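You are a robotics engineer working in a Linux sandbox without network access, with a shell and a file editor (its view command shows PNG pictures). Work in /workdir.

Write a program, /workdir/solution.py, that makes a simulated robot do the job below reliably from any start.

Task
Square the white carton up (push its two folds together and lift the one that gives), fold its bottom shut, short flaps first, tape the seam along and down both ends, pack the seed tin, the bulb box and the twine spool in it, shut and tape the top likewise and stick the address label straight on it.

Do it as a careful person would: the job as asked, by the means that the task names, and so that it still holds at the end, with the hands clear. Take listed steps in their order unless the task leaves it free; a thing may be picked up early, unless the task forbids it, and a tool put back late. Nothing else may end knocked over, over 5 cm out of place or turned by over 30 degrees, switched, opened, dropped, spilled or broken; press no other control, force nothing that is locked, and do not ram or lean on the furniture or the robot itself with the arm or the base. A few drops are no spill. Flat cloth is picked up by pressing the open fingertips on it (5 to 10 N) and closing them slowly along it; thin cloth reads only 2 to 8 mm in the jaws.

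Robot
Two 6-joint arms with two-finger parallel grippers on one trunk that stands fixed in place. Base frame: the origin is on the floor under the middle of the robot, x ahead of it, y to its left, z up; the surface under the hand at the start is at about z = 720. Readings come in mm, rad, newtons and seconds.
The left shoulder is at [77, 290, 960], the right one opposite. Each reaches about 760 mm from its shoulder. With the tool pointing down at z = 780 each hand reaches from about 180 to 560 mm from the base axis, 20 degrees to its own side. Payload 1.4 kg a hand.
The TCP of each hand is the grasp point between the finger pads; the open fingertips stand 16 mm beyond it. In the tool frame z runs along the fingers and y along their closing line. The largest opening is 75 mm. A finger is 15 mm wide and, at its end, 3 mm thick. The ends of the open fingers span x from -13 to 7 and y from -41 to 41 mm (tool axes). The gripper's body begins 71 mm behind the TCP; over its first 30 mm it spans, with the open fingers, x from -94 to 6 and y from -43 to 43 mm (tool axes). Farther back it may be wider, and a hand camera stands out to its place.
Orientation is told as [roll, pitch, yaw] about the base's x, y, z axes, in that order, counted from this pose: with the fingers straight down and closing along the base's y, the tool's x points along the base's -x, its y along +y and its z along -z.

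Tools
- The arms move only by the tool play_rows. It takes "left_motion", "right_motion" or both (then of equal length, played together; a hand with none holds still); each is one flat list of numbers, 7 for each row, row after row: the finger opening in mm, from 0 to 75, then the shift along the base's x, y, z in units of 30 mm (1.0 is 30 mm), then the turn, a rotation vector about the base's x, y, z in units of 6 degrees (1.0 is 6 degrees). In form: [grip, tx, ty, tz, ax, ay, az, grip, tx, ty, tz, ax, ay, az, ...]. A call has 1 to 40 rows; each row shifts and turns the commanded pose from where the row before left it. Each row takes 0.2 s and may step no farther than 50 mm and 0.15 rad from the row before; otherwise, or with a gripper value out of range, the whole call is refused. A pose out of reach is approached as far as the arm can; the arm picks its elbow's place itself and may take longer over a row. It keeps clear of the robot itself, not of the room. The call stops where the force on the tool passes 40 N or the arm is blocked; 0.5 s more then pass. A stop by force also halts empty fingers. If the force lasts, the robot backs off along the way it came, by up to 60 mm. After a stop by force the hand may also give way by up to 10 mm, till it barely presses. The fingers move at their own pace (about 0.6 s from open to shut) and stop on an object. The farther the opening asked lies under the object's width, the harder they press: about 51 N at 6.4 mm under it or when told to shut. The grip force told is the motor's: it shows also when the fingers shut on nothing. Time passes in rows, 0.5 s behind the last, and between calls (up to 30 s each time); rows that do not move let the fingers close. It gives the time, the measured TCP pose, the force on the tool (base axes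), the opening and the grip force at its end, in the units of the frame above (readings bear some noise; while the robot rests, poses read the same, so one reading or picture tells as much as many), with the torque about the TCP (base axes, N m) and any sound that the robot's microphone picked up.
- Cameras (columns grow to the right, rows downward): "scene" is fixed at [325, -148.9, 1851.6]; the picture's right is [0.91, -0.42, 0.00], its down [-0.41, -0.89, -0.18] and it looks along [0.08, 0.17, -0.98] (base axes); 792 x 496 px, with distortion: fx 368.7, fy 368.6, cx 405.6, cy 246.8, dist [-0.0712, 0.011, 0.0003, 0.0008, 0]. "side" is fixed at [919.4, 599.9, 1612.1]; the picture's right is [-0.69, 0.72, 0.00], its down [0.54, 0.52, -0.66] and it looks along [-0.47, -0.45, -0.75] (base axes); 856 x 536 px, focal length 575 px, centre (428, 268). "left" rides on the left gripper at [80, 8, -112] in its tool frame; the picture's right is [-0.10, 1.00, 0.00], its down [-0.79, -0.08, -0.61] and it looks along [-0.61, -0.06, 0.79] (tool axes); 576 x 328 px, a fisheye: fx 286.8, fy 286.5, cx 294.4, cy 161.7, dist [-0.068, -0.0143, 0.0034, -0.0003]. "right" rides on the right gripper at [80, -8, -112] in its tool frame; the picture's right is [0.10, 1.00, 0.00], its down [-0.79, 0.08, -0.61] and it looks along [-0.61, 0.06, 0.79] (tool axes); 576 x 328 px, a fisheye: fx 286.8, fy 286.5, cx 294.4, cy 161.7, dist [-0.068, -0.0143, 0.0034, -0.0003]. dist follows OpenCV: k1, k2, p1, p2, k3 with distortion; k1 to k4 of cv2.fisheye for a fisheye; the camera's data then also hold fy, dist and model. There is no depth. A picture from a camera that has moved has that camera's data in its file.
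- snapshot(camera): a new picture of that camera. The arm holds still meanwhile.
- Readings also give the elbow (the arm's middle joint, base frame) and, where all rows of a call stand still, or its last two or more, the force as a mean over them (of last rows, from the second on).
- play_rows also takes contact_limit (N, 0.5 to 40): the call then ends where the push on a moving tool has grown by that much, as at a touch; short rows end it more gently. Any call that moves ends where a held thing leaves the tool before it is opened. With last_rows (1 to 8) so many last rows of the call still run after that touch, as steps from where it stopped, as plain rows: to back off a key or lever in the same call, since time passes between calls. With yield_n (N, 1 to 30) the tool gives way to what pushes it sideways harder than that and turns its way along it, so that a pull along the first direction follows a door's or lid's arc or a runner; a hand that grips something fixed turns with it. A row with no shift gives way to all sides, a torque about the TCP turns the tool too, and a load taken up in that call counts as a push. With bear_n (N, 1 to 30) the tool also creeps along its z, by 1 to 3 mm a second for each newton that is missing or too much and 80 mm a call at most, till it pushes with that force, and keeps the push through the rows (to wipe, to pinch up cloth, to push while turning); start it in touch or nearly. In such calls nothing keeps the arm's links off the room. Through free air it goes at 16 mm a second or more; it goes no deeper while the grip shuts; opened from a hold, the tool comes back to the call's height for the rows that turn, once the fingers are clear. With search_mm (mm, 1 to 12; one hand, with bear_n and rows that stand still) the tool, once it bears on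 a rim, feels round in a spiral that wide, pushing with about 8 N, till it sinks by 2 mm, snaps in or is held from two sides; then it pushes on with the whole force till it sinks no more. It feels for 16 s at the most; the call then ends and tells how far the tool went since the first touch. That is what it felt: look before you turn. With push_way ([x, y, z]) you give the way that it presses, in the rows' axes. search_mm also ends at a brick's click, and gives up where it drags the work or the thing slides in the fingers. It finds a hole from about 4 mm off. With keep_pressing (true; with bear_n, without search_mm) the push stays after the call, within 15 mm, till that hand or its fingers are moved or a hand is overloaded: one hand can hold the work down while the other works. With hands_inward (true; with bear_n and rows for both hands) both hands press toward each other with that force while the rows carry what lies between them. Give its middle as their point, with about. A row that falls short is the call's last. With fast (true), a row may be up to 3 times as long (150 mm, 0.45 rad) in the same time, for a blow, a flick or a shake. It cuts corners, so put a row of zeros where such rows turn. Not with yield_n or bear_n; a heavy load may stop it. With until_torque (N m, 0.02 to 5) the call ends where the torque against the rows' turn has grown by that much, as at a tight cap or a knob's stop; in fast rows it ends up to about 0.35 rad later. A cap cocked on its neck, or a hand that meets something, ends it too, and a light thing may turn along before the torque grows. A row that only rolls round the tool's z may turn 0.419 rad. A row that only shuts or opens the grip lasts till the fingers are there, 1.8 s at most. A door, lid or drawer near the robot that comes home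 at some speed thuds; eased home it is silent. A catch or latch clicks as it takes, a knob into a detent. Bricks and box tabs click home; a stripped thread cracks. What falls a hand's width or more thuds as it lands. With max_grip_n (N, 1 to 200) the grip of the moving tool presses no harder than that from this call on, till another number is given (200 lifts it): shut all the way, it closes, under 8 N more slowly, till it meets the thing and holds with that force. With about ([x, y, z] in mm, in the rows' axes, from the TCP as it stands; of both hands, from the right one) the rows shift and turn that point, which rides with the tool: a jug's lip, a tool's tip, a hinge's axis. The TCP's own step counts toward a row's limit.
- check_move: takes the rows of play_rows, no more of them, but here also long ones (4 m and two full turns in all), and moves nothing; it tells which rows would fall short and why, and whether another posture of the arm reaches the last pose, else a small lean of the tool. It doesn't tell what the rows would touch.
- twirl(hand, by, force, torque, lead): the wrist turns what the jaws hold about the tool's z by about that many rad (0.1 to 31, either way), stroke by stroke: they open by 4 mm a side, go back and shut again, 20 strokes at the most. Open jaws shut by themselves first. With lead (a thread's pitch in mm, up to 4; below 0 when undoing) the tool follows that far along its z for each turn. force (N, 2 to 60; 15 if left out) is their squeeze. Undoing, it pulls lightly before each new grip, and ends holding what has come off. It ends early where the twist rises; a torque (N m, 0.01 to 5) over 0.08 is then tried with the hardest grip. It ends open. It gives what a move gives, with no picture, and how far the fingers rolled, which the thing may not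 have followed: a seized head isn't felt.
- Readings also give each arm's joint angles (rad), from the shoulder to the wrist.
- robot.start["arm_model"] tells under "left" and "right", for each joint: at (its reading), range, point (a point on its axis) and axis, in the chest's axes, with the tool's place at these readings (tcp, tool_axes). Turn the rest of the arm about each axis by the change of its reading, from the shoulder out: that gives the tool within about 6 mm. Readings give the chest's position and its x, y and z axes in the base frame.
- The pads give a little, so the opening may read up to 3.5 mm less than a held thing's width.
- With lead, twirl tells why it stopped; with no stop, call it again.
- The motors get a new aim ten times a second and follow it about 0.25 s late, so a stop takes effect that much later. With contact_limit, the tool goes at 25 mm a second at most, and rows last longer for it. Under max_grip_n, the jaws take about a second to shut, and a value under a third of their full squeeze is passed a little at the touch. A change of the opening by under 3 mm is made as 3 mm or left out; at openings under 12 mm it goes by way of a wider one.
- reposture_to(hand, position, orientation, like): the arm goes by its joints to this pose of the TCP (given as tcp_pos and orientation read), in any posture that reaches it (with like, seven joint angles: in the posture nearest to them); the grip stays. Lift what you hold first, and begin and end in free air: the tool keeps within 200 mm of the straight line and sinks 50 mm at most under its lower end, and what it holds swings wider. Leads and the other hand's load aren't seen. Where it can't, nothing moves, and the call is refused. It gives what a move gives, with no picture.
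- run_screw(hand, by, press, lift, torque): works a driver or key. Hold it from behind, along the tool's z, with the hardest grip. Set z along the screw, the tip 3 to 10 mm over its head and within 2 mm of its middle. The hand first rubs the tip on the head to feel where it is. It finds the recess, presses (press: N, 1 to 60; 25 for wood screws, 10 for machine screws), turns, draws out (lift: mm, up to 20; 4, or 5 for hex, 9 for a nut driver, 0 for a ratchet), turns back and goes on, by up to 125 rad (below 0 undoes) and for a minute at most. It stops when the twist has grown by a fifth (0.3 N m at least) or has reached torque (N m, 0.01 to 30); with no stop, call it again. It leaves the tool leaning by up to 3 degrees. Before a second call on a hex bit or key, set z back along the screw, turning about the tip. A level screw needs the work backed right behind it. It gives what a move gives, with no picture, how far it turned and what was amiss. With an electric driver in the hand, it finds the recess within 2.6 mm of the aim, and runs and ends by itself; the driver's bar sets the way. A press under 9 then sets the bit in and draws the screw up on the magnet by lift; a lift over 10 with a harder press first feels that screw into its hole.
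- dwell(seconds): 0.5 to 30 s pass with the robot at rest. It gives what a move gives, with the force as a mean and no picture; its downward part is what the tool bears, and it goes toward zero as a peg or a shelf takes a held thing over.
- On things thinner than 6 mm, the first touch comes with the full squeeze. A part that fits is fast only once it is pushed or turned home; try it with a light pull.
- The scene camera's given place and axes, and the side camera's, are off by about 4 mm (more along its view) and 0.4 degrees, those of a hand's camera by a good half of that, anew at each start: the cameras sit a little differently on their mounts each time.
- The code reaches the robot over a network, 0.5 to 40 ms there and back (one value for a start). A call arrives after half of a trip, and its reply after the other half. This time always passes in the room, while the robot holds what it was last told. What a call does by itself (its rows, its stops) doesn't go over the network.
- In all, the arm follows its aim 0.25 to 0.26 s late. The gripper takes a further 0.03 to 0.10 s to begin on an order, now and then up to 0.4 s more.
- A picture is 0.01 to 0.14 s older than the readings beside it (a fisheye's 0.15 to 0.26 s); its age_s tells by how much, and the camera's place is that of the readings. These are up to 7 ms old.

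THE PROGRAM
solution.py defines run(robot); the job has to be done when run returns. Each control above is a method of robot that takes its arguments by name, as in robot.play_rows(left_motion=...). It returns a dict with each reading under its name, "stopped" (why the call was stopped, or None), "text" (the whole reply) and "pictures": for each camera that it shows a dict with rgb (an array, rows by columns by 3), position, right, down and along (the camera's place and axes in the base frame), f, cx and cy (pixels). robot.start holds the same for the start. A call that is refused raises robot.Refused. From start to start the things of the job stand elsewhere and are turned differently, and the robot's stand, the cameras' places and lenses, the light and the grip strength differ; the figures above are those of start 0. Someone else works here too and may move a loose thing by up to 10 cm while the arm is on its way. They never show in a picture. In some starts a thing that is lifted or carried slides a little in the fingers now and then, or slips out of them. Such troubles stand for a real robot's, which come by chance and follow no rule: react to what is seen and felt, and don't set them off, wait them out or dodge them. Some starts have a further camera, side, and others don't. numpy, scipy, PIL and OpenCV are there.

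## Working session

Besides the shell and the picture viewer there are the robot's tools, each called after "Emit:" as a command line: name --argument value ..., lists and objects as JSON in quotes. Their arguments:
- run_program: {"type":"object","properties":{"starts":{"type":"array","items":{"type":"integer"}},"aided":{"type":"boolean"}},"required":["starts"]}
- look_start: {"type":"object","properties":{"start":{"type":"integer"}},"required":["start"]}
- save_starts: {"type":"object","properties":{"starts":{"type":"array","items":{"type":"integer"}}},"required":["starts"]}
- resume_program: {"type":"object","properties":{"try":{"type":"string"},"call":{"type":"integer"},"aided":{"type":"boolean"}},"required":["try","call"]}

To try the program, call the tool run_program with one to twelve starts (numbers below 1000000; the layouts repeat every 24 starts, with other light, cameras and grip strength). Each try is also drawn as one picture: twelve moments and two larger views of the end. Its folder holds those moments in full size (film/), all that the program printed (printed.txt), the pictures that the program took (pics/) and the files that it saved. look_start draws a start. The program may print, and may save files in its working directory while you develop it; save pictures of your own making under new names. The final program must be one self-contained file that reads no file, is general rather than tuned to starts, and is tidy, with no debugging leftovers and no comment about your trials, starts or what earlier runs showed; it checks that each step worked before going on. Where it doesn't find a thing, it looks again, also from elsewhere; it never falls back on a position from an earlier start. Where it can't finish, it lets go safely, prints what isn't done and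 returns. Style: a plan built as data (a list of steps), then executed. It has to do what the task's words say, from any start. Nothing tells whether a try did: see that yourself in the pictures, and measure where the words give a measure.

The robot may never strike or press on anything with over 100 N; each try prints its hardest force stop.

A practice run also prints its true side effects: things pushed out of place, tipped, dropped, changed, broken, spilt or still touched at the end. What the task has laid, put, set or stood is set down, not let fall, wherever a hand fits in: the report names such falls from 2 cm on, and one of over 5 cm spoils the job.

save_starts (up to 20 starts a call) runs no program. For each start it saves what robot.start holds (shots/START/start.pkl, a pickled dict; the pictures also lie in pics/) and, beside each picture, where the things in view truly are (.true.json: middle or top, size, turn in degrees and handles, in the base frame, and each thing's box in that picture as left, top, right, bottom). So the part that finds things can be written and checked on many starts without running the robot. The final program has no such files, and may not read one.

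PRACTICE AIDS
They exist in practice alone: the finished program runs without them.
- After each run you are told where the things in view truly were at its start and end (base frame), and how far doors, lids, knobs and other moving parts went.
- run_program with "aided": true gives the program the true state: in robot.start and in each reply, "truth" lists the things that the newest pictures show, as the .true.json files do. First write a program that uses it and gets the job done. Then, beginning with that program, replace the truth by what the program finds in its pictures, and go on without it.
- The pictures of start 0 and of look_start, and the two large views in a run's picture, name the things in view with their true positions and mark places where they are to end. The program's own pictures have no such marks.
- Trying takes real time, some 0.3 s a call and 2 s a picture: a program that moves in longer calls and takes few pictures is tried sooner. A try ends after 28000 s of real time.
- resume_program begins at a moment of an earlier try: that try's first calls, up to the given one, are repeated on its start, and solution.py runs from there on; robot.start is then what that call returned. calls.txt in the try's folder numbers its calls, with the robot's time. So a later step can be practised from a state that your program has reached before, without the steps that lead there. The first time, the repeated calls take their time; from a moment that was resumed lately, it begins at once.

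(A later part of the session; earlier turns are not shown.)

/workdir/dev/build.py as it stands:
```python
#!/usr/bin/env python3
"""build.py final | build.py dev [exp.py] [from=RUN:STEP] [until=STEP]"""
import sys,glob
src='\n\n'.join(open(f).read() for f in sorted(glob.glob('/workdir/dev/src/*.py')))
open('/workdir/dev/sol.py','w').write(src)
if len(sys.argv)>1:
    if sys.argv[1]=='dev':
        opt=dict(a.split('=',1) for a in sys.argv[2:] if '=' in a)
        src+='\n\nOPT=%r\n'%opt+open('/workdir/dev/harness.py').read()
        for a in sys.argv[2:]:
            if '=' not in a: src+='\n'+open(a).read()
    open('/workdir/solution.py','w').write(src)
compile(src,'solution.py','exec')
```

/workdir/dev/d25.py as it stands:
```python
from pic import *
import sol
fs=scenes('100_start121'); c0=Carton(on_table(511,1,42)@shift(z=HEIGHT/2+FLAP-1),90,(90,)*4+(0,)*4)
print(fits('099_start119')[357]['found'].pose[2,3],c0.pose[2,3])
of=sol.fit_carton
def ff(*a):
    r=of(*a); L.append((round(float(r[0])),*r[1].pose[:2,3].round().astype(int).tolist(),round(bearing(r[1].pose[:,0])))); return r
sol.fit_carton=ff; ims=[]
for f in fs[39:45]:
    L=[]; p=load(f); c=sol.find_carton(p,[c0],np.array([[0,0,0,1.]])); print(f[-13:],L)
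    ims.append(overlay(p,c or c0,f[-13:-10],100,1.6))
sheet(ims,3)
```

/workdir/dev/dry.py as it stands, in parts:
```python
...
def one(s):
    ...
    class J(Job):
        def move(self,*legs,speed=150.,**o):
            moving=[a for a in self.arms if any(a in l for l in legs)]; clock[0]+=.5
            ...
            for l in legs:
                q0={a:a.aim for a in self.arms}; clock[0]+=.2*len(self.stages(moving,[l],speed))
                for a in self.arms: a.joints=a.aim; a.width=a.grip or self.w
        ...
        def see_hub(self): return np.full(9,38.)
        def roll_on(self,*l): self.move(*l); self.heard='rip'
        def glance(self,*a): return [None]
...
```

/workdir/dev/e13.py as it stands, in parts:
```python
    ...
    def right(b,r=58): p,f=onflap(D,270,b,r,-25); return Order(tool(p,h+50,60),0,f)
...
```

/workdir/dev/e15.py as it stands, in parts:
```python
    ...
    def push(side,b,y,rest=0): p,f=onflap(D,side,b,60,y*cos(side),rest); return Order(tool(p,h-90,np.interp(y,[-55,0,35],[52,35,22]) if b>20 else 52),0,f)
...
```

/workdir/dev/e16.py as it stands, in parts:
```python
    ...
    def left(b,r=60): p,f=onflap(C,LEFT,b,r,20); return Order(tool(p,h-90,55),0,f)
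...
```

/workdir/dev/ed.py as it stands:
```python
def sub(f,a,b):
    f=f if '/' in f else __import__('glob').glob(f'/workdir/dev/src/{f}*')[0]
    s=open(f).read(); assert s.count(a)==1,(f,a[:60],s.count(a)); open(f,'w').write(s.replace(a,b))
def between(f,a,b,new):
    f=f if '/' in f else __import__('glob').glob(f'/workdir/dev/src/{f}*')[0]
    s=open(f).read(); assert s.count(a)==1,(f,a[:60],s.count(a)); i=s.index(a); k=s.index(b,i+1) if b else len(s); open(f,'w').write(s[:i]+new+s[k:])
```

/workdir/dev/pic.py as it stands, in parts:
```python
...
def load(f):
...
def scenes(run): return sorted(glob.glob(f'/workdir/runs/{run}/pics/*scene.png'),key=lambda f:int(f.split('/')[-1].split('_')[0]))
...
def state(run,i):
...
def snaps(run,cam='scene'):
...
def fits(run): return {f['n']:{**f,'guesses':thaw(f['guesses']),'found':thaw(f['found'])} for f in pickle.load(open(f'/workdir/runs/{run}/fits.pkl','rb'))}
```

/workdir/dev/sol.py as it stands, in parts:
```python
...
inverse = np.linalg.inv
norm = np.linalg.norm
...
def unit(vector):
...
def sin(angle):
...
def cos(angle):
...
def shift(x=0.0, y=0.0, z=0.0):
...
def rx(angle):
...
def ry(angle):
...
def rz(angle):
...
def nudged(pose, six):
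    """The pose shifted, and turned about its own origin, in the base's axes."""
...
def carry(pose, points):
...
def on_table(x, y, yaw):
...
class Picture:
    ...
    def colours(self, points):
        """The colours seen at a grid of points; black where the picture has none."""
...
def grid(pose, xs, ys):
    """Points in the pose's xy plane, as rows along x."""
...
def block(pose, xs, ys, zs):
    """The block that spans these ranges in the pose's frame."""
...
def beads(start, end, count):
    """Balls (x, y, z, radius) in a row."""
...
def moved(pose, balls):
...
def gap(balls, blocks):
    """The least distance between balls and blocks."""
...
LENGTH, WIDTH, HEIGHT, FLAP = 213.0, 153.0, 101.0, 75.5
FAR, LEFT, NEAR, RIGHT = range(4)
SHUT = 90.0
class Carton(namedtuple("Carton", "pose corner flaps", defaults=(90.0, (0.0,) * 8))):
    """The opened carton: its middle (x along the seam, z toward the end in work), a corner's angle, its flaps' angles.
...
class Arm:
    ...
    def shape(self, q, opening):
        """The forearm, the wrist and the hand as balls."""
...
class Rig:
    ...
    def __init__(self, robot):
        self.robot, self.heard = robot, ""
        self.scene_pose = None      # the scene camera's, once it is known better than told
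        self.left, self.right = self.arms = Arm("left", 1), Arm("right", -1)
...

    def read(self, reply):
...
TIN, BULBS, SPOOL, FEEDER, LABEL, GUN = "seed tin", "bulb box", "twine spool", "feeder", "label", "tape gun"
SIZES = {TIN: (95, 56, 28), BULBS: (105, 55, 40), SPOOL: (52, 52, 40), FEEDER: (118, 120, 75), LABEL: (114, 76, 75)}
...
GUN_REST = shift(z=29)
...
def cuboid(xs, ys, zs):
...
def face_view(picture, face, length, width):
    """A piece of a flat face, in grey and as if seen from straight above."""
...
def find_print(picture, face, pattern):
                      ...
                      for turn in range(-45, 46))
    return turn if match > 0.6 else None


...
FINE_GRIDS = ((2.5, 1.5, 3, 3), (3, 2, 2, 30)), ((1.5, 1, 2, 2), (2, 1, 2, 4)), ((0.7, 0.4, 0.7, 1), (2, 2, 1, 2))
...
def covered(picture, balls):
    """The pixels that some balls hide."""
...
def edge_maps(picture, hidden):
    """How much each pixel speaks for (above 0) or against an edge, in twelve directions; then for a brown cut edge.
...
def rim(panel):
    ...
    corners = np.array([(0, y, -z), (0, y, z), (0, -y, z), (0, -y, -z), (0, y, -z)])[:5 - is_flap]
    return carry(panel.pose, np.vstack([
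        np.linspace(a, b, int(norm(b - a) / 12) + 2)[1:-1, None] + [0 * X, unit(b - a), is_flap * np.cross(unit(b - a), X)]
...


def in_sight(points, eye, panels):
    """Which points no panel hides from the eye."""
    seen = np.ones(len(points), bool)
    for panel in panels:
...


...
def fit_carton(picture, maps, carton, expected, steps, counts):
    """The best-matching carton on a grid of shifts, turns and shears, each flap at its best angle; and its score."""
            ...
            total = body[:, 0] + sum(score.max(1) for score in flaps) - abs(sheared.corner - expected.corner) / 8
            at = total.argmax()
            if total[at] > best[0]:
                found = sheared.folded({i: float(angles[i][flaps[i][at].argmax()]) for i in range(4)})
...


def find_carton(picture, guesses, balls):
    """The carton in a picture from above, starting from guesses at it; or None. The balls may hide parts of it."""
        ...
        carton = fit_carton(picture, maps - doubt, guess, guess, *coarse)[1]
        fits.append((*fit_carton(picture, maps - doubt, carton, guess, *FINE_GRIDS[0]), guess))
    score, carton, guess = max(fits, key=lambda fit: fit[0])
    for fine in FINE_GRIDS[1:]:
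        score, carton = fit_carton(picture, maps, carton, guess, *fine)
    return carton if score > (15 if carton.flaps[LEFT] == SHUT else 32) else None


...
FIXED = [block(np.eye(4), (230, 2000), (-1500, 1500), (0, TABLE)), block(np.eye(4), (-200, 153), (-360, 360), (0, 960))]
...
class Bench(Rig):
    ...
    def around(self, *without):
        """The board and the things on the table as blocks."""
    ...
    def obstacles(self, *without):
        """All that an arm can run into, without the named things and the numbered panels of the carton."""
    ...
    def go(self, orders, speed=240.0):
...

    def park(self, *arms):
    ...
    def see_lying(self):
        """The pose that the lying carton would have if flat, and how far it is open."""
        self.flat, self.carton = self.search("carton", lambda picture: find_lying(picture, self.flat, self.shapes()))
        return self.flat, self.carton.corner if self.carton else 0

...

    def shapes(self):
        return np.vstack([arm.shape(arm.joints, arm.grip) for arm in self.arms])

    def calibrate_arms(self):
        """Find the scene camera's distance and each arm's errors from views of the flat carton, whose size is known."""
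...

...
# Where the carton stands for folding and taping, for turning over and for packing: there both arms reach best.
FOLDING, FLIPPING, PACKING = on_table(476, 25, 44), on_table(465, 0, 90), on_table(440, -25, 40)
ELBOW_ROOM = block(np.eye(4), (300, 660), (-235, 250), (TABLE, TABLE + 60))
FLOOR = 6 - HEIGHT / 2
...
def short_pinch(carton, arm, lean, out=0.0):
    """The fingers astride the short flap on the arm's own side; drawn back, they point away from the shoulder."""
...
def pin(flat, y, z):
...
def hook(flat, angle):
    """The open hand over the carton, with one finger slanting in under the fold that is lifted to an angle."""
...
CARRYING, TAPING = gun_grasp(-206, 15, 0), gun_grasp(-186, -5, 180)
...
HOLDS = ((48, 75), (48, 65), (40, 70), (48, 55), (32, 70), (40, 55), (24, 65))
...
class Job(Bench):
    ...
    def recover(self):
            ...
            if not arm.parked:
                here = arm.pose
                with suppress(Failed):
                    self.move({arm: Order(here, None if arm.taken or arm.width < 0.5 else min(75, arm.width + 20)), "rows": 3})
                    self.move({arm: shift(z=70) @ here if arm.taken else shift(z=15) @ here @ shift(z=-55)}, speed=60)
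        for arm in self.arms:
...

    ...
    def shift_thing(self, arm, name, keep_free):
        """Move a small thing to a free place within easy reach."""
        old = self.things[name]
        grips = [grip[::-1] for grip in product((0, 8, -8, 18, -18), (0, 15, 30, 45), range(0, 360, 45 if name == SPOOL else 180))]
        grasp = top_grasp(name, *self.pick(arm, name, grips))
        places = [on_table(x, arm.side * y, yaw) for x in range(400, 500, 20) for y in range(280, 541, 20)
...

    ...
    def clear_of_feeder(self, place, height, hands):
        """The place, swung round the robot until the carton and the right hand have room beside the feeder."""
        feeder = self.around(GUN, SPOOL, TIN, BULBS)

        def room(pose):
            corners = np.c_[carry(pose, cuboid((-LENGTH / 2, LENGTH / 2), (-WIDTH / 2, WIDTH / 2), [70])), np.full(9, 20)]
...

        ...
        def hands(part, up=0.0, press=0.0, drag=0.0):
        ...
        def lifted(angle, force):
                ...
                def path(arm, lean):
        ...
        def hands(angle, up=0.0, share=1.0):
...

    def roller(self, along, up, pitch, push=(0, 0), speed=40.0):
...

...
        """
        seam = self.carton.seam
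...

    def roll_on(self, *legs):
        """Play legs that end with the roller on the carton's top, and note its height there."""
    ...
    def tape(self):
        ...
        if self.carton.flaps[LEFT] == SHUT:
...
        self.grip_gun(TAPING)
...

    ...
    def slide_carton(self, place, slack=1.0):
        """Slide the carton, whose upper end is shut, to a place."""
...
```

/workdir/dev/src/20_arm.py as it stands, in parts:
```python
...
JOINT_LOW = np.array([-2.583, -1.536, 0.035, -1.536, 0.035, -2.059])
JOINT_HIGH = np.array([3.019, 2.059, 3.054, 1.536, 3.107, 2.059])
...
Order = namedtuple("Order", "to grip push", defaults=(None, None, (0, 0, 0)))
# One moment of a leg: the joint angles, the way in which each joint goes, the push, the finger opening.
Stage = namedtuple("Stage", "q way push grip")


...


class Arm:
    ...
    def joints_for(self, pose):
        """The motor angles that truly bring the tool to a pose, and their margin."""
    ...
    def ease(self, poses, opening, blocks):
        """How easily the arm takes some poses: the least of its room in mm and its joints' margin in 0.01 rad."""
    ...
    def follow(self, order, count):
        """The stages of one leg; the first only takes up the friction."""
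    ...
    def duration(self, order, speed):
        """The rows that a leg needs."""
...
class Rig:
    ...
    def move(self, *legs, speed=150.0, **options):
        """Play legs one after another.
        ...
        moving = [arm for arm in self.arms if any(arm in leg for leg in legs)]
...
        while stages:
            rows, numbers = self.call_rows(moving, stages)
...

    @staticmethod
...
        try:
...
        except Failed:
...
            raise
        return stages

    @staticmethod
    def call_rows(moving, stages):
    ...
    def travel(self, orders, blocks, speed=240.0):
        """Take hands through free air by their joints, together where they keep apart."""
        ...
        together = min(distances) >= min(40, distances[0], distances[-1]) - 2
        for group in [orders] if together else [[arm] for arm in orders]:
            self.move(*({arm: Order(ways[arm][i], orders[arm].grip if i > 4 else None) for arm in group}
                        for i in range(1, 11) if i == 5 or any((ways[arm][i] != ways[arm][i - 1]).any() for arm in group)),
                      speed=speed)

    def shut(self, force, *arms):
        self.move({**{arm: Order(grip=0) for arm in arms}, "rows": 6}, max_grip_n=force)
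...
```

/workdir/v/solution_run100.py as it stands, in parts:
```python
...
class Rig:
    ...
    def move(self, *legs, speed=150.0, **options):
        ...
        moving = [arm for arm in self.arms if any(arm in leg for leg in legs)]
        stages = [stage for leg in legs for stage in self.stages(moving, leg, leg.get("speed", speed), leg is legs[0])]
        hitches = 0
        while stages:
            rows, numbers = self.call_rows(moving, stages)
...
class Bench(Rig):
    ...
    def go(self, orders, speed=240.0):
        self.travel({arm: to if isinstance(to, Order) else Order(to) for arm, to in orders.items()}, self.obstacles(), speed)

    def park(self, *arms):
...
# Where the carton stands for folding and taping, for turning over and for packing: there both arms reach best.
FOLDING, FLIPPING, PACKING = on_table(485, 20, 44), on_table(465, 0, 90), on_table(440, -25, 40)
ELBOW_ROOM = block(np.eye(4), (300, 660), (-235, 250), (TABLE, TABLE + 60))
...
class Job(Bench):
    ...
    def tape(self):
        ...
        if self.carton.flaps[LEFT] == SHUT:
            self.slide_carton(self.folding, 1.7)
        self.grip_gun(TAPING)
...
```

```bash
cd /workdir/dev && python3 - <<'E'
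from ed import *
sub('55','on_table(485, 20, 44)','on_table(476, 25, 44)')
between('55','    def roller(self','    def roll_on','''    def roller(self, along, up, pitch, push=(0, 0), speed=40.0):
        """A leg that takes the gun's roller to a place in the plane of the seam.

        The handle is ahead, raised by the pitch, or by more where the arm would not reach it.
        """
        seam = self.carton.seam
        place, grasp = seam @ shift(along, 3, up + self.rise - 11), rz(180) @ rx(90) @ inverse(GUN_REST) @ TAPING
        hand = max((place @ ry(-pitch - more) @ grasp for more in range(0, 17, 4)),
                   key=lambda pose: min(0.15, self.left.joints_for(pose)[1]))
        return {self.left: Order(hand, push=push[0] * seam[:3, 0] + push[1] * Z), "rows": 2, "speed": speed}

''')
sub('55','self.slide_carton(self.folding, 1.7)','self.slide_carton(self.folding, 1.5)')
sub('20','''        stages = [stage for leg in legs for stage in self.stages(moving, leg, leg.get("speed", speed), leg is legs[0])]
        hitches = 0
''','''        stages, hitches = self.stages(moving, legs, speed), 0
''')
between('20','''    @staticmethod
    def stages(''','''    @staticmethod
    def call_rows''','''    @staticmethod
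    def stages(moving, legs, speed):
        """The stages of some legs for all moving arms, whose aims are brought up to date if all legs can be done."""
        stages, before = [], [Stage(arm.aim, arm.way, arm.push, arm.grip) for arm in moving]
        try:
            for leg in legs:
                orders = {arm: as_order(leg.get(arm)) for arm in moving}
                rows = [arm.duration(order, leg.get("speed", speed)) for arm, order in orders.items()]
                count, ways = max(leg.get("rows", 1), *rows), np.array([arm.way for arm in moving])
                first, *rest = zip(*(arm.follow(order, count) for arm, order in orders.items()))
                turning = abs(ways - [stage.way for stage in first]).max() > 1
                stages += [first, *rest] if turning or not stages else rest
        except Failed:
            for arm, stage in zip(moving, before):
                arm.aim, arm.way, arm.push, arm.grip = stage
            raise
        return stages

''')
sub('20','''Stage = namedtuple("Stage", "q way push grip")
''','''Stage = namedtuple("Stage", "q way push grip")


def as_order(order):
    return order if isinstance(order, Order) else Order(order)
''')
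sub('50','''        self.travel({arm: to if isinstance(to, Order) else Order(to) for arm, to in orders.items()}, self.obstacles(), speed)
''','''        self.travel({arm: as_order(order) for arm, order in orders.items()}, self.obstacles(), speed)
''')
sub('/workdir/dev/dry.py',"self.stages(moving,l,l.get('speed',speed),False)","self.stages(moving,[l],speed)")
E
grep -n "stages" harness.py; python3 build.py; python3 d25.py; sed -n 1,80p harness.py; cat d8.py
```

```text
846.0 845.0
338_scene.png [(26, 511, 9, 42), (18, 514, 6, 42), (21, 511, 1, 42), (18, 514, 6, 42), (25, 512, 6, 43), (25, 512, 7, 44)]
339_scene.png [(27, 511, 9, 42), (19, 514, 6, 42), (21, 511, 1, 42), (19, 514, 6, 42), (25, 512, 8, 43), (25, 512, 8, 44)]
340_scene.png [(27, 511, 9, 42), (19, 514, 6, 42), (21, 511, 1, 42), (19, 514, 6, 42), (25, 512, 8, 43), (25, 512, 8, 44)]
353_scene.png [(27, 511, 9, 42), (19, 514, 6, 42), (22, 511, 1, 42), (19, 514, 6, 42), (25, 512, 6, 43), (26, 512, 7, 44)]
356_scene.png [(27, 607, -15, 46), (16, 607, -12, 43), (23, 567, -48, 42), (15, 567, -48, 42), (25, 607, -12, 43), (25, 607, -12, 43)]
373_scene.png [(26, 511, 9, 42), (18, 514, 6, 42), (21, 511, 1, 42), (18, 511, 6, 42), (25, 512, 8, 43), (25, 512, 7, 43)]
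# ================= dev harness
import pickle, os, sys, traceback, copy
np.set_printoptions(precision=1,suppress=True,linewidth=200)
LOG=open('log.txt','w')
def log(*a):
    print(f'[{SPY.n} {SPY.t:.0f}s]',*a,file=LOG,flush=True)
class Spy:
    def __init__(s,robot): s.r=robot; s.start=robot.start; s.Refused=robot.Refused; s.n=0; s.t=0; s.truth={}; s.calls=[]; s.k=0; s.W=np.eye(4)
    def __getattr__(s,name):
        def call(**k):
            s.n+=1
            try: r=getattr(s.r,name)(**k)
            except s.Refused as e: log('REFUSED',name,e); raise
            s.t=r.get('time_s',s.t)
            if name=='snapshot':
                s.fresh={t['name']:t for t in r.get('truth',[])}; s.truth.update(s.fresh)
            if r.get('stopped'): log('STOP',r['stopped'])
            if name!='snapshot':
                extra=[l for l in r['text'].split('\n') if not l.startswith(('left_','right_','time_s','chest','left joints','right joints','stops so far','stopped in'))]
                if extra: print('    ',extra,file=TRACE,flush=True)
                if [l for l in extra if not l.startswith('heard') or 'thud' in l]: log('TEXT',extra)
            s.calls.append((s.n,name,k,{a:b for a,b in r.items() if a not in('pictures','text')}))
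            return r
        return call
SPY=None
def tr(job,*names,cams=('scene','side'),tag=''):
    """picture(s) + truth in the program's frame"""
    from PIL import Image
    T={}
    for c in cams:
        r=SPY.snapshot(camera=c); T.update(SPY.fresh); d=r['pictures'][c]; im=d['rgb']
        if c in('scene','side'):
            p=Picture(d); ctr=np.array(FOCUS,float); u,v=p.project(ctr); h=p.focal[0]*FOCUS_R/norm(p.pose[:3,3]-ctr)
            up=p.project(ctr+[30,0,0])-[u,v]; ang=bearing(up)+90 if c=='scene' else 0
            M=cv2.getRotationMatrix2D((float(u),float(v)),float(ang),200/h); M[:,2]+=[200-u,200-v]; im=cv2.warpAffine(im,M,(400,400),flags=cv2.INTER_CUBIC)
        else: im=im[::-1,::-1]
        os.makedirs('v',exist_ok=True); Image.fromarray(im).save(f'v/{SPY.k:03d}_{tag}_{c}.png')
    SPY.k+=1; out=[]
    for n,t in T.items():
        m=n.replace('white carton ','')
        if 'now' in t and 'angles' in names and abs(t['now'])>.5: out.append(''.join(w[0] for w in m.split()[:2])+f"={t['now']:g}")
    out.sort()
    for n,t in T.items():
        m=n.replace('white carton ','')
        if m in names: out.append(f"| {m} {carry(SPY.W,t.get('centre',t.get('top')))} yaw {t.get('yaw')} tilt {t.get('tilt')} {t.get('foot_top_z','')}"+(f" h{carry(SPY.W,t['handles'][0])}" if 'handles' in t else ''))
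    log(f'#{SPY.k-1}',tag,*out); return T
FOCUS=[460,0,800]; FOCUS_R=290
def st(job,tag=''):
    log(tag,*[f'{a.name[0]} tip{a.tip} lag{a.lag} w{a.width};' for a in job.arms if norm(a.aim-PARKED)>.01])
def gauge(job):
    T=SPY.start.get('truth')
    if T:
        t={t['name']:t for t in T}['white carton inside']; F=shift(*t['top'][:2],TABLE)@rz(t['yaw'])@shift(75,44.3); SPY.W=job.flat@inverse(F)
    log('errors',job.left.errors,job.right.errors,'flat',job.flat[:2,3],bearing(job.flat[:,0]))
def brief(T,names=None):
    out=[]
    for n,t in sorted(T.items()):
        m=n.replace('white carton ','')
        if 'now' in t:
            if abs(t['now'])>2 and abs(t['now']-90)>1 and not names: out.append(''.join(w[0] for w in m.split()[:2])+f"={t['now']:.0f}")
        elif m in (names or ['inside']): out.append(f"{m} {carry(SPY.W,t.get('centre',t.get('top'))).round()} y{t.get('yaw')}"+(f" t{t['tilt']}" if t.get('tilt') else ''))
    return ' '.join(out)
def shot(tag,cams=None):
    cams=cams or (['side'] if 'side' in SPY.start['pictures'] or SPY.side else ['scene'])
    global log
    keep,log=log,lambda *a:None
    try: return tr(None,cams=cams,tag=tag)
    finally: log=keep
def wrap_method(cls,name,after):
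    f=getattr(cls,name)
    def g(self,*a,**k):
        r=f(self,*a,**k); after(self,r,*a,**k); return r
    setattr(cls,name,g)
def told(j,*a,**k):
    c=j.carton; log('carton',c.pose[:2,3].round(),round(bearing(c.pose[:,0]),1),'c',round(c.corner),np.int32(c.flaps[:4]),getattr(find_carton,'last',''),'|',brief(SPY.fresh))
TRUE={TIN:TIN,BULBS:BULBS,SPOOL:SPOOL,GUN:'red tape gun',LABEL:'address label'}
def told_thing(j,p,name):
    p=p@shift(-141,50) if name==GUN else p; log('see',p[:2,3].round(),round(bearing(p[:,0])),'|',brief(SPY.fresh,[TRUE[name]]))
def moved_note(j,r,*legs,**k):
    f=sys._getframe(2)
from pic import *
import sys
for run in sys.argv[1:]:
    out=[];E=[]
    for n,f in fits(run).items():
        t=f['truth'].get('white carton inside'); c=f['found']
        if c is None: out.append(f'{n}:None'); continue
        if t is None or c.pose[2,2]<.5: continue
        e=carry(inverse(c.pose),carry(f['W'],t['top']))[:2]; E.append(norm(e))
        if norm(e)>7: out.append(f'{n}:{e.round()} c{c.corner:.0f} {np.int32(c.flaps[:4])}')
    print(run,len(E),round(np.median(E),1),*out)
```

View /workdir/v/a.png

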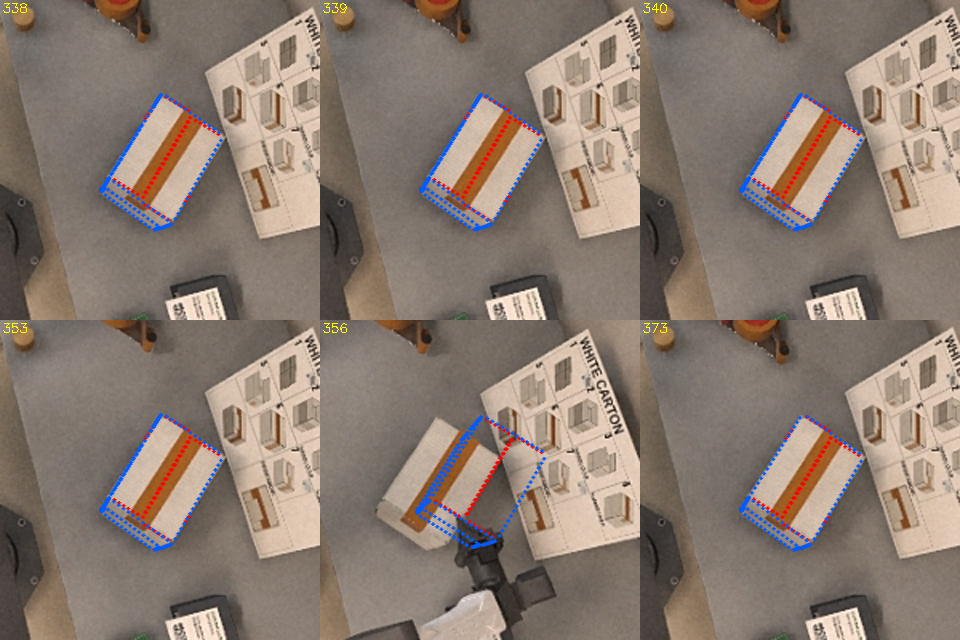

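```bash
cd /workdir/dev && sed -n 80,200p harness.py
```

```text
    f=sys._getframe(2)
    while f.f_code.co_name in('travel','go','shut','park','g','bring','settle'): f=f.f_back
    name=f.f_code.co_name; arms=[a for a in j.arms if any(a in l for l in legs)]
    print(SPY.n,f'{SPY.t:.0f}s',name,f.f_lineno-f.f_code.co_firstlineno,*[f'{a.name[0]} {a.tip.round()} lag{a.lag.round()} a{norm(difference(a.pose,a.goal)[3:]):.0f} w{a.width:.0f}' for a in arms],file=TRACE,flush=True)
    if name in OPT.get('film','').split(','): print('   #',SPY.k,brief(T:=shot(name,OPT.get('cams','').split(',') if 'cams' in OPT else None)),brief(T,OPT.get('watch','-').replace('_',' ').split(',')),file=TRACE,flush=True)
FITS=[]; _fc=find_carton
def find_carton(picture,guesses,balls):
    c=_fc(picture,guesses,balls); FITS.append(dict(n=SPY.n,guesses=freeze(list(guesses)),balls=balls,found=freeze(c),truth=SPY.fresh,W=SPY.W)); return c
_ft=fit_carton
def fit_carton(*a):
    r=_ft(*a); find_carton.last=[round(float(r[0]))]; return r
_tp=taped
def taped(*a):
    r=_tp(*a); log('taped',round(r,2)); return r
_fp=find_print
def find_print(*a):
    r=_fp(*a); log('print',r,brief(SPY.fresh,['address label','inside'])); return r
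TRACE=open('trace.txt','w')
def run(robot):
    global SPY
    SPY=Spy(robot); first=0; SPY.side='side' in robot.start['pictures']
    wrap_method(Job,'see_carton',told); wrap_method(Job,'glimpse',told); wrap_method(Job,'see_lying',lambda j,r:told(j) if j.carton else log('flat')); wrap_method(Job,'touch',lambda j,r,*a:log('touch',round(r,1))); wrap_method(Job,'see',told_thing); wrap_method(Job,'move',moved_note); wrap_method(Job,'inside',lambda j,r,n:log('inside',r,brief(SPY.fresh,[TIN,BULBS,SPOOL]))); wrap_method(Job,'roll_on',lambda j,*a:log('rise',round(j.rise,1))); wrap_method(Job,'see_hub',lambda j,r:log('hub',r[::2],'' if j.hub is None else np.median(abs(r-j.hub))))
    rec=Job.recover
    def recover(j):
        e=sys.exc_info()[1]; log('TROUBLE',str(e)[:90],[f'{f.name}:{f.lineno}' for f in traceback.extract_tb(e.__traceback__)[1:] if f.name!='g']); shot('trouble',['scene']+['side']*SPY.side)
        try: rec(j)
        except Exception as e2: log('RECOVER FAILED',e2); raise
    Job.recover=recover
    if 'from' in OPT:
        d,k=OPT['from'].split(':'); first=int(k)
        state=pickle.load(open(__import__('glob').glob(f'/workdir/runs/{d}*/state{first}.pkl')[0],'rb'))
        job=Job.__new__(Job); job.__dict__.update(thaw(state['job'])); job.robot=SPY
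        job.left,job.right=job.arms=Arm('left',1),Arm('right',-1)
        for a,s in zip(job.arms,state['arms']): a.__dict__.update(s)
        for k,v in Job(SPY).__dict__.items() if 'left_width' in robot.start else (): job.__dict__.setdefault(k,v)
        SPY.n,SPY.W,SPY.t,SPY.side=state['n'],state['W'],state['t'],state['side']
    else: job=Job(SPY)
    for i,step in enumerate(PLAN+[None]):
        if i<first: continue
        if i>first: job.wait()
        pickle.dump(dict(job=freeze({k:v for k,v in job.__dict__.items() if k not in('robot','left','right','arms')}),arms=[a.__dict__ for a in job.arms],n=SPY.n,W=SPY.W,t=SPY.t,side=SPY.side),open(f'state{i}.pkl','wb'))
        if step is None or str(i)==OPT.get('until'): log('== end',i); break
        log('== step',i,step[0])
        try:
            if 'retry' in OPT:
                if not attempt(job,*step,tries=int(OPT['retry'])): raise Failed('gave up')
            else: step[1](job,*step[2:])
            if i==1: gauge(job)
        except Exception as e:
            log('EXC',repr(e),[f'{f.name}:{f.lineno}' for f in traceback.extract_tb(e.__traceback__)[1:] if f.name!='g']); print('EXC',i,e); shot('exc',['scene']+['side']*SPY.side); break
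    pickle.dump(FITS,open('fits.pkl','wb')); pickle.dump(SPY.calls,open('calls.pkl','wb'))
def freeze(v):
    if isinstance(v,(Carton,Block)): return ('@'+type(v).__name__,tuple(v))
    if isinstance(v,dict): return {k:freeze(x) for k,x in v.items()}
    return [freeze(x) for x in v] if isinstance(v,list) else v
def thaw(v):
    if isinstance(v,tuple) and v and isinstance(v[0],str) and v[0][0]=='@': return globals()[v[0][1:]](*v[1])
    if isinstance(v,dict): return {k:thaw(x) for k,x in v.items()}
    return [thaw(x) for x in v] if isinstance(v,list) else v
```

```bash
cd /workdir/dev && python3 - <<'E'
from ed import *
between('50','    def shapes(self)','    def calibrate_arms','''    def clutter(self):
        """What to disregard in a picture, as balls: the arms, and the board where its print could pass for a shut carton."""
        parts = [arm.shape(arm.joints, arm.grip) for arm in self.arms]
        if self.carton and self.carton.flaps[LEFT] == SHUT:
            parts += [moved(pose, beads((-x, 15 - y, up, 15), (-x, y - 15, up, 15), 14))
                      for pose, (x, y, z) in self.board for up in np.arange(20 - z, z, 30)]
        return np.vstack(parts)

''')
s=open('/workdir/dev/src/50_job.py').read().replace('self.shapes()','self.clutter()'); open('/workdir/dev/src/50_job.py','w').write(s)
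sub('40','''        fits.append((*fit_carton(picture, maps - doubt, carton, guess, *FINE_GRIDS[0]), guess))
    score, carton, guess =''','''        score, carton = fit_carton(picture, maps - doubt, carton, guess, *FINE_GRIDS[0])
        fits.append((score - min(norm((carton.pose - guess.pose)[:2, 3]) / 15, 5), carton, guess))
    score, carton, guess =''')
E
grep -n "shapes()" src/*; python3 build.py
cat > d29.py <<'E'
from pic import *
import sol,os
from multiprocessing import Pool
def one(run):
    F=fits(run); S=snaps(run); j=state(run,13); rng=np.random.default_rng(1); out=[]; ims=[]
    ns=[n for n,f in F.items() if f['found'] and f['guesses'][0].flaps[LEFT]==SHUT]
    for n in ns[::2]:
        f=F[n]; p=load(S[n]); p.pose=getattr(j,'scene_pose',None) if getattr(j,'scene_pose',None) is not None else p.pose
        c=j.carton=f['found']; board=j.clutter()[-140:]
        row=[]
        for balls in (f['balls'],np.vstack([f['balls'],board])):
            maps,doubt=edge_maps(p,covered(p,balls))
            true=fit_carton(p,maps-doubt,c,c,*FINE_GRIDS[0])[0]
            fin=fit_carton(p,maps,c,c,*FINE_GRIDS[2])
            false=-9
            for d in ((85,0),(60,-60),(60,60),(0,-85),(0,85),(-70,0)):
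                g=c._replace(pose=shift(*d)@c.pose)
                k=fit_carton(p,maps-doubt,g,g,(7,4,0,0),(6,9,0,0))[1]
                s,k=fit_carton(p,maps-doubt,k,g,*FINE_GRIDS[0])
                if norm((k.pose-c.pose)[:2,3])>15: false=max(false,s)
            row.append(f'{true:.0f}/{false:.0f}')
        out.append('>'.join(row))
    print(run,*out,flush=True)
runs=[os.path.basename(os.path.dirname(r)) for r in sorted(glob.glob('/workdir/runs/099_*/state14.pkl'))]
Pool(2).map(one,runs,1)
j=state(runs[0],14); p=load(scenes(runs[0])[1]); im=p.rgb.copy(); im[covered(p,j.clutter())]//=2; Image.fromarray(im).save('/workdir/v/a.png')
E
time python3 d29.py
```

```text
099_start100 26/11>25/7 22/6>22/4 24/2>24/0 24/2>24/1 28/12>28/12 23/4>23/4
099_start101 19/2>19/2 16/-4>16/-4 16/2>16/2 16/1>16/1 20/10>20/10 21/7>21/7
099_start102 34/15>34/15 25/4>25/4 24/-6>24/-6 24/-5>24/-5 33/13>33/13 25/7>25/7
099_start103 34/15>34/15 25/4>25/4 22/1>22/1 22/1>22/1 30/9>30/9 24/8>24/8
099_start110 34/13>34/13 25/-3>25/-4 24/-3>24/-3 24/-3>24/-3 29/3>29/3 24/-0>24/-0
099_start112 21/9>21/9 19/5>18/5 18/2>18/-1 19/2>19/-2 20/11>20/10 21/5>21/5
099_start113 29/12>29/12 24/-9>24/-9 20/3>20/3 21/3>21/3 29/5>29/5 23/-3>23/-3
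099_start114 25/14>25/14 26/10>26/10 26/11>26/11 20/6>20/6 21/-2>21/-2 21/-2>21/-2 32/12>32/12 24/17>24/17 22/1>22/1 25/1>25/1
099_start116 28/12>28/12 16/-1>16/-1 19/-2>19/-2 20/-2>20/-2 26/5>26/5 20/0>20/0
099_start117 41/23>41/23 41/23>41/23 26/-5>26/-5 23/-4>23/-4 23/-3>23/-3 31/15>31/15 37/16>37/16 33/15>33/15 25/8>25/8
099_start119 19/9>19/9 16/-0>16/-0 15/2>15/2 18/-2>18/-2 17/9>17/9 17/4>17/4 21/7>21/7
real	2m48.977s
user	5m2.933s
sys	0m17.662s
```

View /workdir/v/a.png

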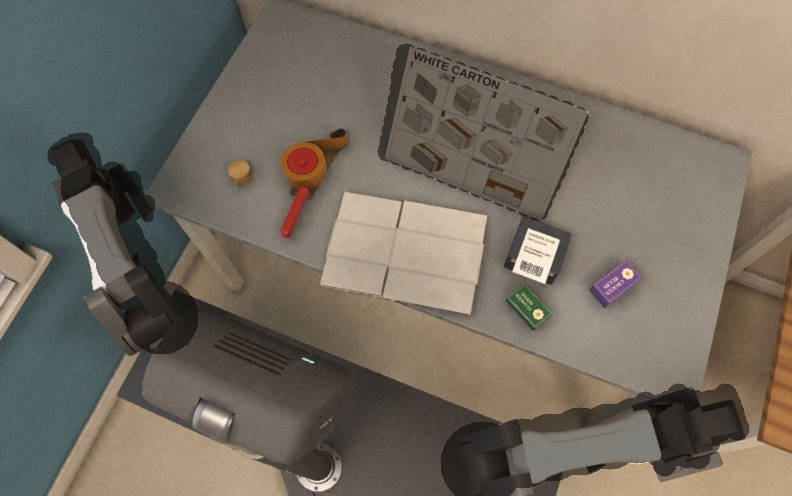

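```bash
cd /workdir/dev && python3 - <<'E'
from ed import *
between('40','''        score, carton = fit_carton(picture, maps - doubt, carton, guess, *FINE_GRIDS[0])''','''    return carton if score >''','''        fits.append((*fit_carton(picture, maps - doubt, carton, guess, *FINE_GRIDS[0]), guess))
    score, carton, guess = max(fits, key=lambda fit: fit[0])
    for fine in FINE_GRIDS[1:]:
        score, carton = fit_carton(picture, maps, carton, guess._replace(pose=carton.pose), *fine)
''')
sub('40','''            at = total.argmax()
''','''            total -= np.minimum(norm(shifts[:, :2] + (pose - expected.pose)[:2, 3], axis=1) / 18, 5)
            at = total.argmax()
''')
E
python3 build.py
cat > d30.py <<'E'
from pic import *
import sol,os
from multiprocessing import Pool
def one(run):
    F=fits(run); S=snaps(run); j=state(run,8); rng=np.random.default_rng(1); out=[]; N=0
    ns=[n for n,f in F.items() if f['found']]
    for n in ns[int(sys.argv[1])::4]:
        f=F[n]; p=load(S[n]); p.pose=getattr(j,'scene_pose',None) if getattr(j,'scene_pose',None) is not None else p.pose
        c=j.carton=f['found']; balls=np.vstack([f['balls'],j.clutter()[-140:]]) if c.flaps[LEFT]==SHUT else f['balls']
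        a=rng.uniform(0,360); d=np.r_[100*cos(a),100*sin(a),0,0,0,rng.uniform(-20,20)]
        for tag,G in (('same',f['guesses']),('moved',[g._replace(pose=nudged(g.pose,d)) for g in f['guesses']])):
            k=find_carton(p,G,balls); N+=1
            if k is None or norm((k.pose-c.pose)[:2,3])>7: out.append(f"{n}{tag}:{None if k is None else (k.pose-c.pose)[:2,3].round()} {np.int32(c.flaps[:4])}")
    print(run,N,*out,flush=True)
runs=[os.path.basename(os.path.dirname(r)) for r in sorted(glob.glob('/workdir/runs/099_*/state14.pkl'))]
Pool(2).map(one,runs,1)
E
python3 d25.py; time python3 d30.py 0
```

```text
846.0 845.0
338_scene.png [(26, 511, 1, 42), (18, 514, 6, 42), (21, 511, 1, 42), (18, 514, 6, 42), (25, 512, 8, 43), (25, 512, 8, 44)]
339_scene.png [(26, 511, 1, 42), (18, 514, 6, 42), (21, 511, 1, 42), (18, 514, 6, 42), (24, 512, 8, 43), (25, 512, 8, 44)]
340_scene.png [(26, 511, 1, 42), (18, 514, 6, 42), (21, 511, 1, 42), (18, 514, 6, 42), (25, 512, 8, 43), (25, 512, 8, 44)]
353_scene.png [(27, 511, 1, 42), (18, 514, 6, 42), (22, 511, 1, 42), (18, 514, 6, 42), (25, 512, 8, 43), (26, 512, 8, 44)]
356_scene.png [(26, 511, 9, 42), (18, 511, 6, 42), (21, 511, 1, 42), (18, 511, 6, 42), (23, 512, 8, 41), (23, 512, 8, 41)]
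373_scene.png [(26, 511, 1, 42), (18, 511, 6, 42), (21, 511, 1, 42), (18, 511, 6, 42), (24, 512, 8, 43), (25, 512, 7, 43)]
099_start101 30
099_start100 28
099_start102 28
Still running in the background as job /tmp/bash_jobs.1000/c98036f90b8c (pid 21493).
```

```bash
cd /workdir/dev; cat /tmp/bash_jobs.1000/c98036f90b8c/stdout | tail -12; awk 'length>120{print FILENAME":"FNR": "length": "$0}' src/*.py
```

```text
338_scene.png [(26, 511, 1, 42), (18, 514, 6, 42), (21, 511, 1, 42), (18, 514, 6, 42), (25, 512, 8, 43), (25, 512, 8, 44)]
339_scene.png [(26, 511, 1, 42), (18, 514, 6, 42), (21, 511, 1, 42), (18, 514, 6, 42), (24, 512, 8, 43), (25, 512, 8, 44)]
340_scene.png [(26, 511, 1, 42), (18, 514, 6, 42), (21, 511, 1, 42), (18, 514, 6, 42), (25, 512, 8, 43), (25, 512, 8, 44)]
353_scene.png [(27, 511, 1, 42), (18, 514, 6, 42), (22, 511, 1, 42), (18, 514, 6, 42), (25, 512, 8, 43), (26, 512, 8, 44)]
356_scene.png [(26, 511, 9, 42), (18, 511, 6, 42), (21, 511, 1, 42), (18, 511, 6, 42), (23, 512, 8, 41), (23, 512, 8, 41)]
373_scene.png [(26, 511, 1, 42), (18, 511, 6, 42), (21, 511, 1, 42), (18, 511, 6, 42), (24, 512, 8, 43), (25, 512, 7, 43)]
099_start101 30
099_start100 28
099_start102 28
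099_start103 28
099_start110 26
099_start112 28
src/20_arm.py:191: 129:             via = np.clip((out[-1] + back[-1]) / 2 + spread * via, JOINT_LOW + [0.2, 0.2, 0.6, 0.1, 0.2, 0.1], JOINT_HIGH - 0.15)
src/20_arm.py:373: 123:                         for i in range(1, 11) if i == 5 or any((ways[arm][i] != ways[arm][i - 1]).any() for arm in group)),
src/20_arm.py:392: 132:         self.move({arm: shift(z=15) @ pose}, {arm: shift(z=-2) @ pose, "speed": 25}, {arm: Order(pose, push=-force * Z), "rows": 3})
src/30_flat.py:54: 124:     """In a picture from above: the camera's pose, its distance fitted if so asked, and the flat carton's; or None, None."""
src/35_things.py:42: 123:         return [block(pose, (-296, -160), (HANDLE - 12, HANDLE + 12), (0, 46)), block(pose, (-70, 13), (-13, 45), (0, 58)),
src/35_things.py:110: 126:     return np.float32(picture.colours(grid(face, np.arange(-length, length, 4) / 2, np.arange(-width, width, 4) / 2)).mean(2))
src/35_things.py:115: 131:     match, turn = max((cv2.matchTemplate(face_view(picture, face @ rz(turn), 220, 180), pattern, cv2.TM_CCOEFF_NORMED).max(), turn)
src/40_carton.py:55: 123:         np.linspace(a, b, int(norm(b - a) / 12) + 2)[1:-1, None] + [0 * X, unit(b - a), is_flap * np.cross(unit(b - a), X)]
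src/40_carton.py:107: 122:             flaps = [score - np.minimum(abs(a - usual) / 16, 2) for score, a, usual in zip(flaps, angles, expected.flaps)]
src/50_job.py:94: 125:         """What to disregard in a picture, as balls: the arms, and the board where its print could pass for a shut carton."""
src/55_steps.py:97: 127:                     self.move({arm: Order(here, None if arm.taken or arm.width < 0.5 else min(75, arm.width + 20)), "rows": 3})
src/55_steps.py:165: 131:         grips = [grip[::-1] for grip in product((0, 8, -8, 18, -18), (0, 15, 30, 45), range(0, 360, 45 if name == SPOOL else 180))]
src/55_steps.py:206: 122:             corners = np.c_[carry(pose, cuboid((-LENGTH / 2, LENGTH / 2), (-WIDTH / 2, WIDTH / 2), [70])), np.full(9, 20)]
src/55_steps.py:295: 131:             self.move({left: pin(flat, -160, hover + 6)}, {left: pin(flat, -154, hover)}, {left: pin(flat, -131, hover)}, speed=30)
src/55_steps.py:327: 125:         self.move(*(lifted(angle, force) for angle, force in zip((7, 18, 32, 50, 72, 95, 117, 139), (6, 6, 4, 3, 2, 2, 2, 2))
src/55_steps.py:330: 127:         self.move({right: shift(z=70) @ hook(flat, 72)}, {left: pin(flat, -135, 15), "speed": 60}, {left: pin(flat, -160, 70)})
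src/55_steps.py:351: 123:         self.move(*({arm: short_pinch(Carton(pose), arm, leans[arm]) for arm in self.arms} for pose in poses), speed=speed)
src/55_steps.py:397: 132:                 leans = {arm: arm.choose((20, 32, 8, 44, -5, 55, -18, -30), lambda lean: path(arm, lean), 40, FIXED + self.around())
src/55_steps.py:424: 126:             self.move(*legs[2::-1], {arm: hand(grip, start)}, {arm: Order(grip=40), "rows": 3}, {arm: hand(grip, start, out)})
src/55_steps.py:587: 123:         hold = self.right.choose([holding(self.carton, *way) for way in HOLDS], lambda pose: [pose, shift(z=50) @ pose], 0,
src/55_steps.py:615: 125:         self.go({arm: Order(arm.choose(views[arm], lambda view: [view], 75, self.obstacles(), 20), 75) for arm in self.arms})
src/55_steps.py:685: 128:         points = grid(self.carton.pose @ shift(z=FLOOR + SIZES[name][2]), range(-100, 101, 4), range(-70, 71, 4)).reshape(-1, 3)
src/55_steps.py:754: 121:         self.move({right: Order(hand(goal, grip, 7), 8), "rows": 3}, {right: hand(goal @ shift(-40), grip, 7)}, speed=20)
```

```bash
cd /workdir/dev && python3 - <<'E'
from ed import *
sub('20','''            via = np.clip((out[-1] + back[-1]) / 2 + spread * via, JOINT_LOW + [0.2, 0.2, 0.6, 0.1, 0.2, 0.1], JOINT_HIGH - 0.15)
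''','''            via = np.clip((out[-1] + back[-1]) / 2 + spread * via,
                          JOINT_LOW + [0.2, 0.2, 0.6, 0.1, 0.2, 0.1], JOINT_HIGH - 0.15)
''')
between('20','''        for group in [orders] if together''','''    def shut(self''','''        for group in [orders] if together else [[arm] for arm in orders]:
            stops = [i for i in range(1, 11) if i == 5 or any(norm(ways[arm][i] - ways[arm][i - 1]) for arm in group)]
            self.move(*({arm: Order(ways[arm][i], orders[arm].grip if i > 4 else None) for arm in group}
                        for i in stops), speed=speed)

''')
sub('20','''{arm: shift(z=-2) @ pose, "speed": 25}, {arm: Order(pose, push=-force * Z), "rows": 3})''','''{arm: shift(z=-2) @ pose, "speed": 25},
                  {arm: Order(pose, push=-force * Z), "rows": 3})''')
sub('30','''    """In a picture from above: the camera's pose, its distance fitted if so asked, and the flat carton's; or None, None."""''','''    """The poses of the camera above (its distance fitted, if so asked) and of the flat carton; or None, None."""''')
sub('35','''HANDLE + 12), (0, 46)), block(pose''','''HANDLE + 12), (0, 46)),
                block(pose''')
sub('35','''    return np.float32(picture.colours(grid(face, np.arange(-length, length, 4) / 2, np.arange(-width, width, 4) / 2)).mean(2))''','''    points = grid(face, np.arange(-length, length, 4) / 2, np.arange(-width, width, 4) / 2)
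    return np.float32(picture.colours(points).mean(2))''')
between('35','''    match, turn = max((cv2''','''    return turn if''','''    views = {turn: face_view(picture, face @ rz(turn), 220, 180) for turn in range(-45, 46)}
    match, turn = max((cv2.matchTemplate(views[turn], pattern, cv2.TM_CCOEFF_NORMED).max(), turn) for turn in views)
''')
between('40','''    return carry(panel.pose, np.vstack([''','''

def in_sight''','''    edges = [np.linspace(a, b, int(norm(b - a) / 12) + 2)[1:-1, None]
             + [0 * X, unit(b - a), is_flap * np.cross(unit(b - a), X)] for a, b in zip(corners, corners[1:])]
    return carry(panel.pose, np.vstack(edges))
''')
sub('40','''/ 16, 2) for score, a, usual in zip''','''/ 16, 2)
                     for score, a, usual in zip''')
sub('50','''"""What to disregard in a picture, as balls: the arms, and the board where its print could pass for a shut carton."""''','''"""What to disregard in a picture, as balls: the arms, and the board if it could pass for the shut carton."""''')
sub('55','''                here = arm.pose
                with suppress(Failed):
                    self.move({arm: Order(here, None if arm.taken or arm.width < 0.5 else min(75, arm.width + 20)), "rows": 3})
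''','''                here, grip = arm.pose, None if arm.taken or arm.width < 0.5 else min(75, arm.width + 20)
                with suppress(Failed):
                    self.move({arm: Order(here, grip), "rows": 3})
''')
sub('55','''        old = self.things[name]
        grips = [grip[::-1] for grip in product((0, 8, -8, 18, -18), (0, 15, 30, 45), range(0, 360, 45 if name == SPOOL else 180))]
''','''        old, turns = self.things[name], range(0, 360, 45 if name == SPOOL else 180)
        grips = [(turn, tilt, lean) for lean in (0, 8, -8, 18, -18) for tilt in (0, 15, 30, 45) for turn in turns]
''')
sub('55','''            corners = np.c_[carry(pose, cuboid((-LENGTH / 2, LENGTH / 2), (-WIDTH / 2, WIDTH / 2), [70])), np.full(9, 20)]
            return min(12, gap(corners, feeder), self.right.ease(hands(Carton(pose @ shift(z=height))), 0, feeder))
''','''            ease = self.right.ease(hands(Carton(pose @ shift(z=height))), 0, feeder)
            return min(12, gap(moved(pose, corners), feeder), ease)
''')
sub('55','''        feeder = self.around(GUN, SPOOL, TIN, BULBS)
''','''        feeder = self.around(GUN, SPOOL, TIN, BULBS)
        corners = np.c_[cuboid((-LENGTH / 2, LENGTH / 2), (-WIDTH / 2, WIDTH / 2), [70]), np.full(9, 20)]
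''')
sub('55','''{left: pin(flat, -154, hover)}, {left: pin(flat, -131, hover)}, speed=30)''','''{left: pin(flat, -154, hover)},
                      {left: pin(flat, -131, hover)}, speed=30)''')
sub('55','''        self.move(*(lifted(angle, force) for angle, force in zip((7, 18, 32, 50, 72, 95, 117, 139), (6, 6, 4, 3, 2, 2, 2, 2))
                    if angle > start))
''','''        forces = {7: 6, 18: 6, 32: 4, 50: 3, 72: 2, 95: 2, 117: 2, 139: 2}
        self.move(*(lifted(angle, force) for angle, force in forces.items() if angle > start))
''')
sub('55','''hook(flat, 72)}, {left: pin(flat, -135''','''hook(flat, 72)},
                  {left: pin(flat, -135''')
sub('55','''        self.move(*({arm: short_pinch(Carton(pose), arm, leans[arm]) for arm in self.arms} for pose in poses), speed=speed)
''','''        legs = [{arm: short_pinch(Carton(pose), arm, leans[arm]) for arm in self.arms} for pose in poses]
        self.move(*legs, speed=speed)
''')
sub('55','''lambda lean: path(arm, lean), 40, FIXED + self.around())
                         for arm in self.arms}''','''lambda lean: path(arm, lean), 40,
                                         FIXED + self.around()) for arm in self.arms}''')
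sub('55','''{arm: Order(grip=40), "rows": 3}, {arm: hand(grip, start, out)})''','''{arm: Order(grip=40), "rows": 3},
                      {arm: hand(grip, start, out)})''')
sub('55','''for way in HOLDS], lambda pose: [pose, shift(z=50) @ pose], 0,
                                 [track''','''for way in HOLDS],
                                 lambda pose: [pose, shift(z=50) @ pose], 0, [track''')
sub('55','''self.obstacles(), 20), 75) for arm in self.arms})''','''self.obstacles(), 20), 75)
                 for arm in self.arms})''')
sub('55','''        points = grid(self.carton.pose @ shift(z=FLOOR + SIZES[name][2]), range(-100, 101, 4), range(-70, 71, 4)).reshape(-1, 3)
''','''        level = self.carton.pose @ shift(z=FLOOR + SIZES[name][2])
        points = grid(level, range(-100, 101, 4), range(-70, 71, 4)).reshape(-1, 3)
''')
sub('55','''"rows": 3}, {right: hand(goal @ shift(-40), grip, 7)}, speed=20)''','''"rows": 3},
                  {right: hand(goal @ shift(-40), grip, 7)}, speed=20)''')
E
awk 'length>120{print FILENAME":"FNR": "length": "$0}' src/*.py; cat /tmp/bash_jobs.1000/c98036f90b8c/stdout | tail -8; ./lg 094_start25 540 640 | cut -c1-260; ls /workdir/runs/094_start25/v | tail
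```

```text
373_scene.png [(26, 511, 1, 42), (18, 511, 6, 42), (21, 511, 1, 42), (18, 511, 6, 42), (24, 512, 8, 43), (25, 512, 7, 43)]
099_start101 30
099_start100 28
099_start102 28
099_start103 28
099_start110 26
099_start112 28
099_start113 30
001_trouble_scene.png
001_trouble_side.png
002_trouble_scene.png
002_trouble_side.png
003_trouble_scene.png
003_trouble_side.png
004_trouble_scene.png
004_trouble_side.png
005_exc_scene.png
005_exc_side.png
```

```bash
cd /workdir/dev; cat /tmp/bash_jobs.1000/c98036f90b8c/stdout | tail -8; tail -22 ../runs/094_start25/log.txt | cut -c1-240; python3 m.py a 2 0.75 ../runs/094_start25/v/002_trouble_scene.png ../runs/094_start25/v/002_trouble_side.png
```

```text
099_start101 30
099_start100 28
099_start102 28
099_start103 28
099_start110 26
099_start112 28
099_start113 30
099_start114 32
[518 1330s] carton [499.  12.] 46.8 c 90 [81 46 74 50] [51] | 
[519 1336s] == step 23 tape the top
[520 1336s] see [527. 473.] -44 | red tape gun [525. 471. 749.] y-44.0
[529 1351s] carton [499.  12.] 46.8 c 90 [81 46 74 50] [52] | bt=44 lt=87
[533 1367s] carton [500.  11.] 45.4 c 94 [90 90 90 90] [25] | 
[536 1378s] rise 8.4
[546 1406s] touch -0.4
[547 1406s] carton [499.  11.] 44.4 c 94 [90 90 90 90] [23] | 
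[553 1428s] rise 12.7
[563 1461s] STOP stopped in row 31 (left hand): the held thing left the tool; the commanded pose is now the measured one
[563 1461s] TEXT ['heard: thud']
[565 1463s] TROUBLE stopped in row 31 (left hand): the held thing left the tool; the commanded pose is now the ['tape:1747', 'set_down:1304', 'go:1090', 'travel:635', 'move:584']
[575 1477s] carton [499.   9.] 45.5 c 94 [90 90 90 90] [24] | 
[575 1477s] taped 1.0
[582 1485s] TROUBLE the tape gun is not to be seen ['tape:1741', 'take_gun:1340', 'see:1131', 'search:1107']
[592 1495s] carton [499.   9.] 45.6 c 94 [90 90 90 90] [24] | 
[592 1495s] taped 1.0
[599 1503s] TROUBLE the tape gun is not to be seen ['tape:1741', 'take_gun:1340', 'see:1131', 'search:1107']
[609 1513s] carton [498.   9.] 45.3 c 95 [90 90 90 90] [24] | 
[609 1513s] taped 1.0
[616 1521s] TROUBLE the tape gun is not to be seen ['tape:1741', 'take_gun:1340', 'see:1131', 'search:1107']
[625 1531s] EXC Failed(Failed('the tape gun is not to be seen')) ['attempt:1912']
```

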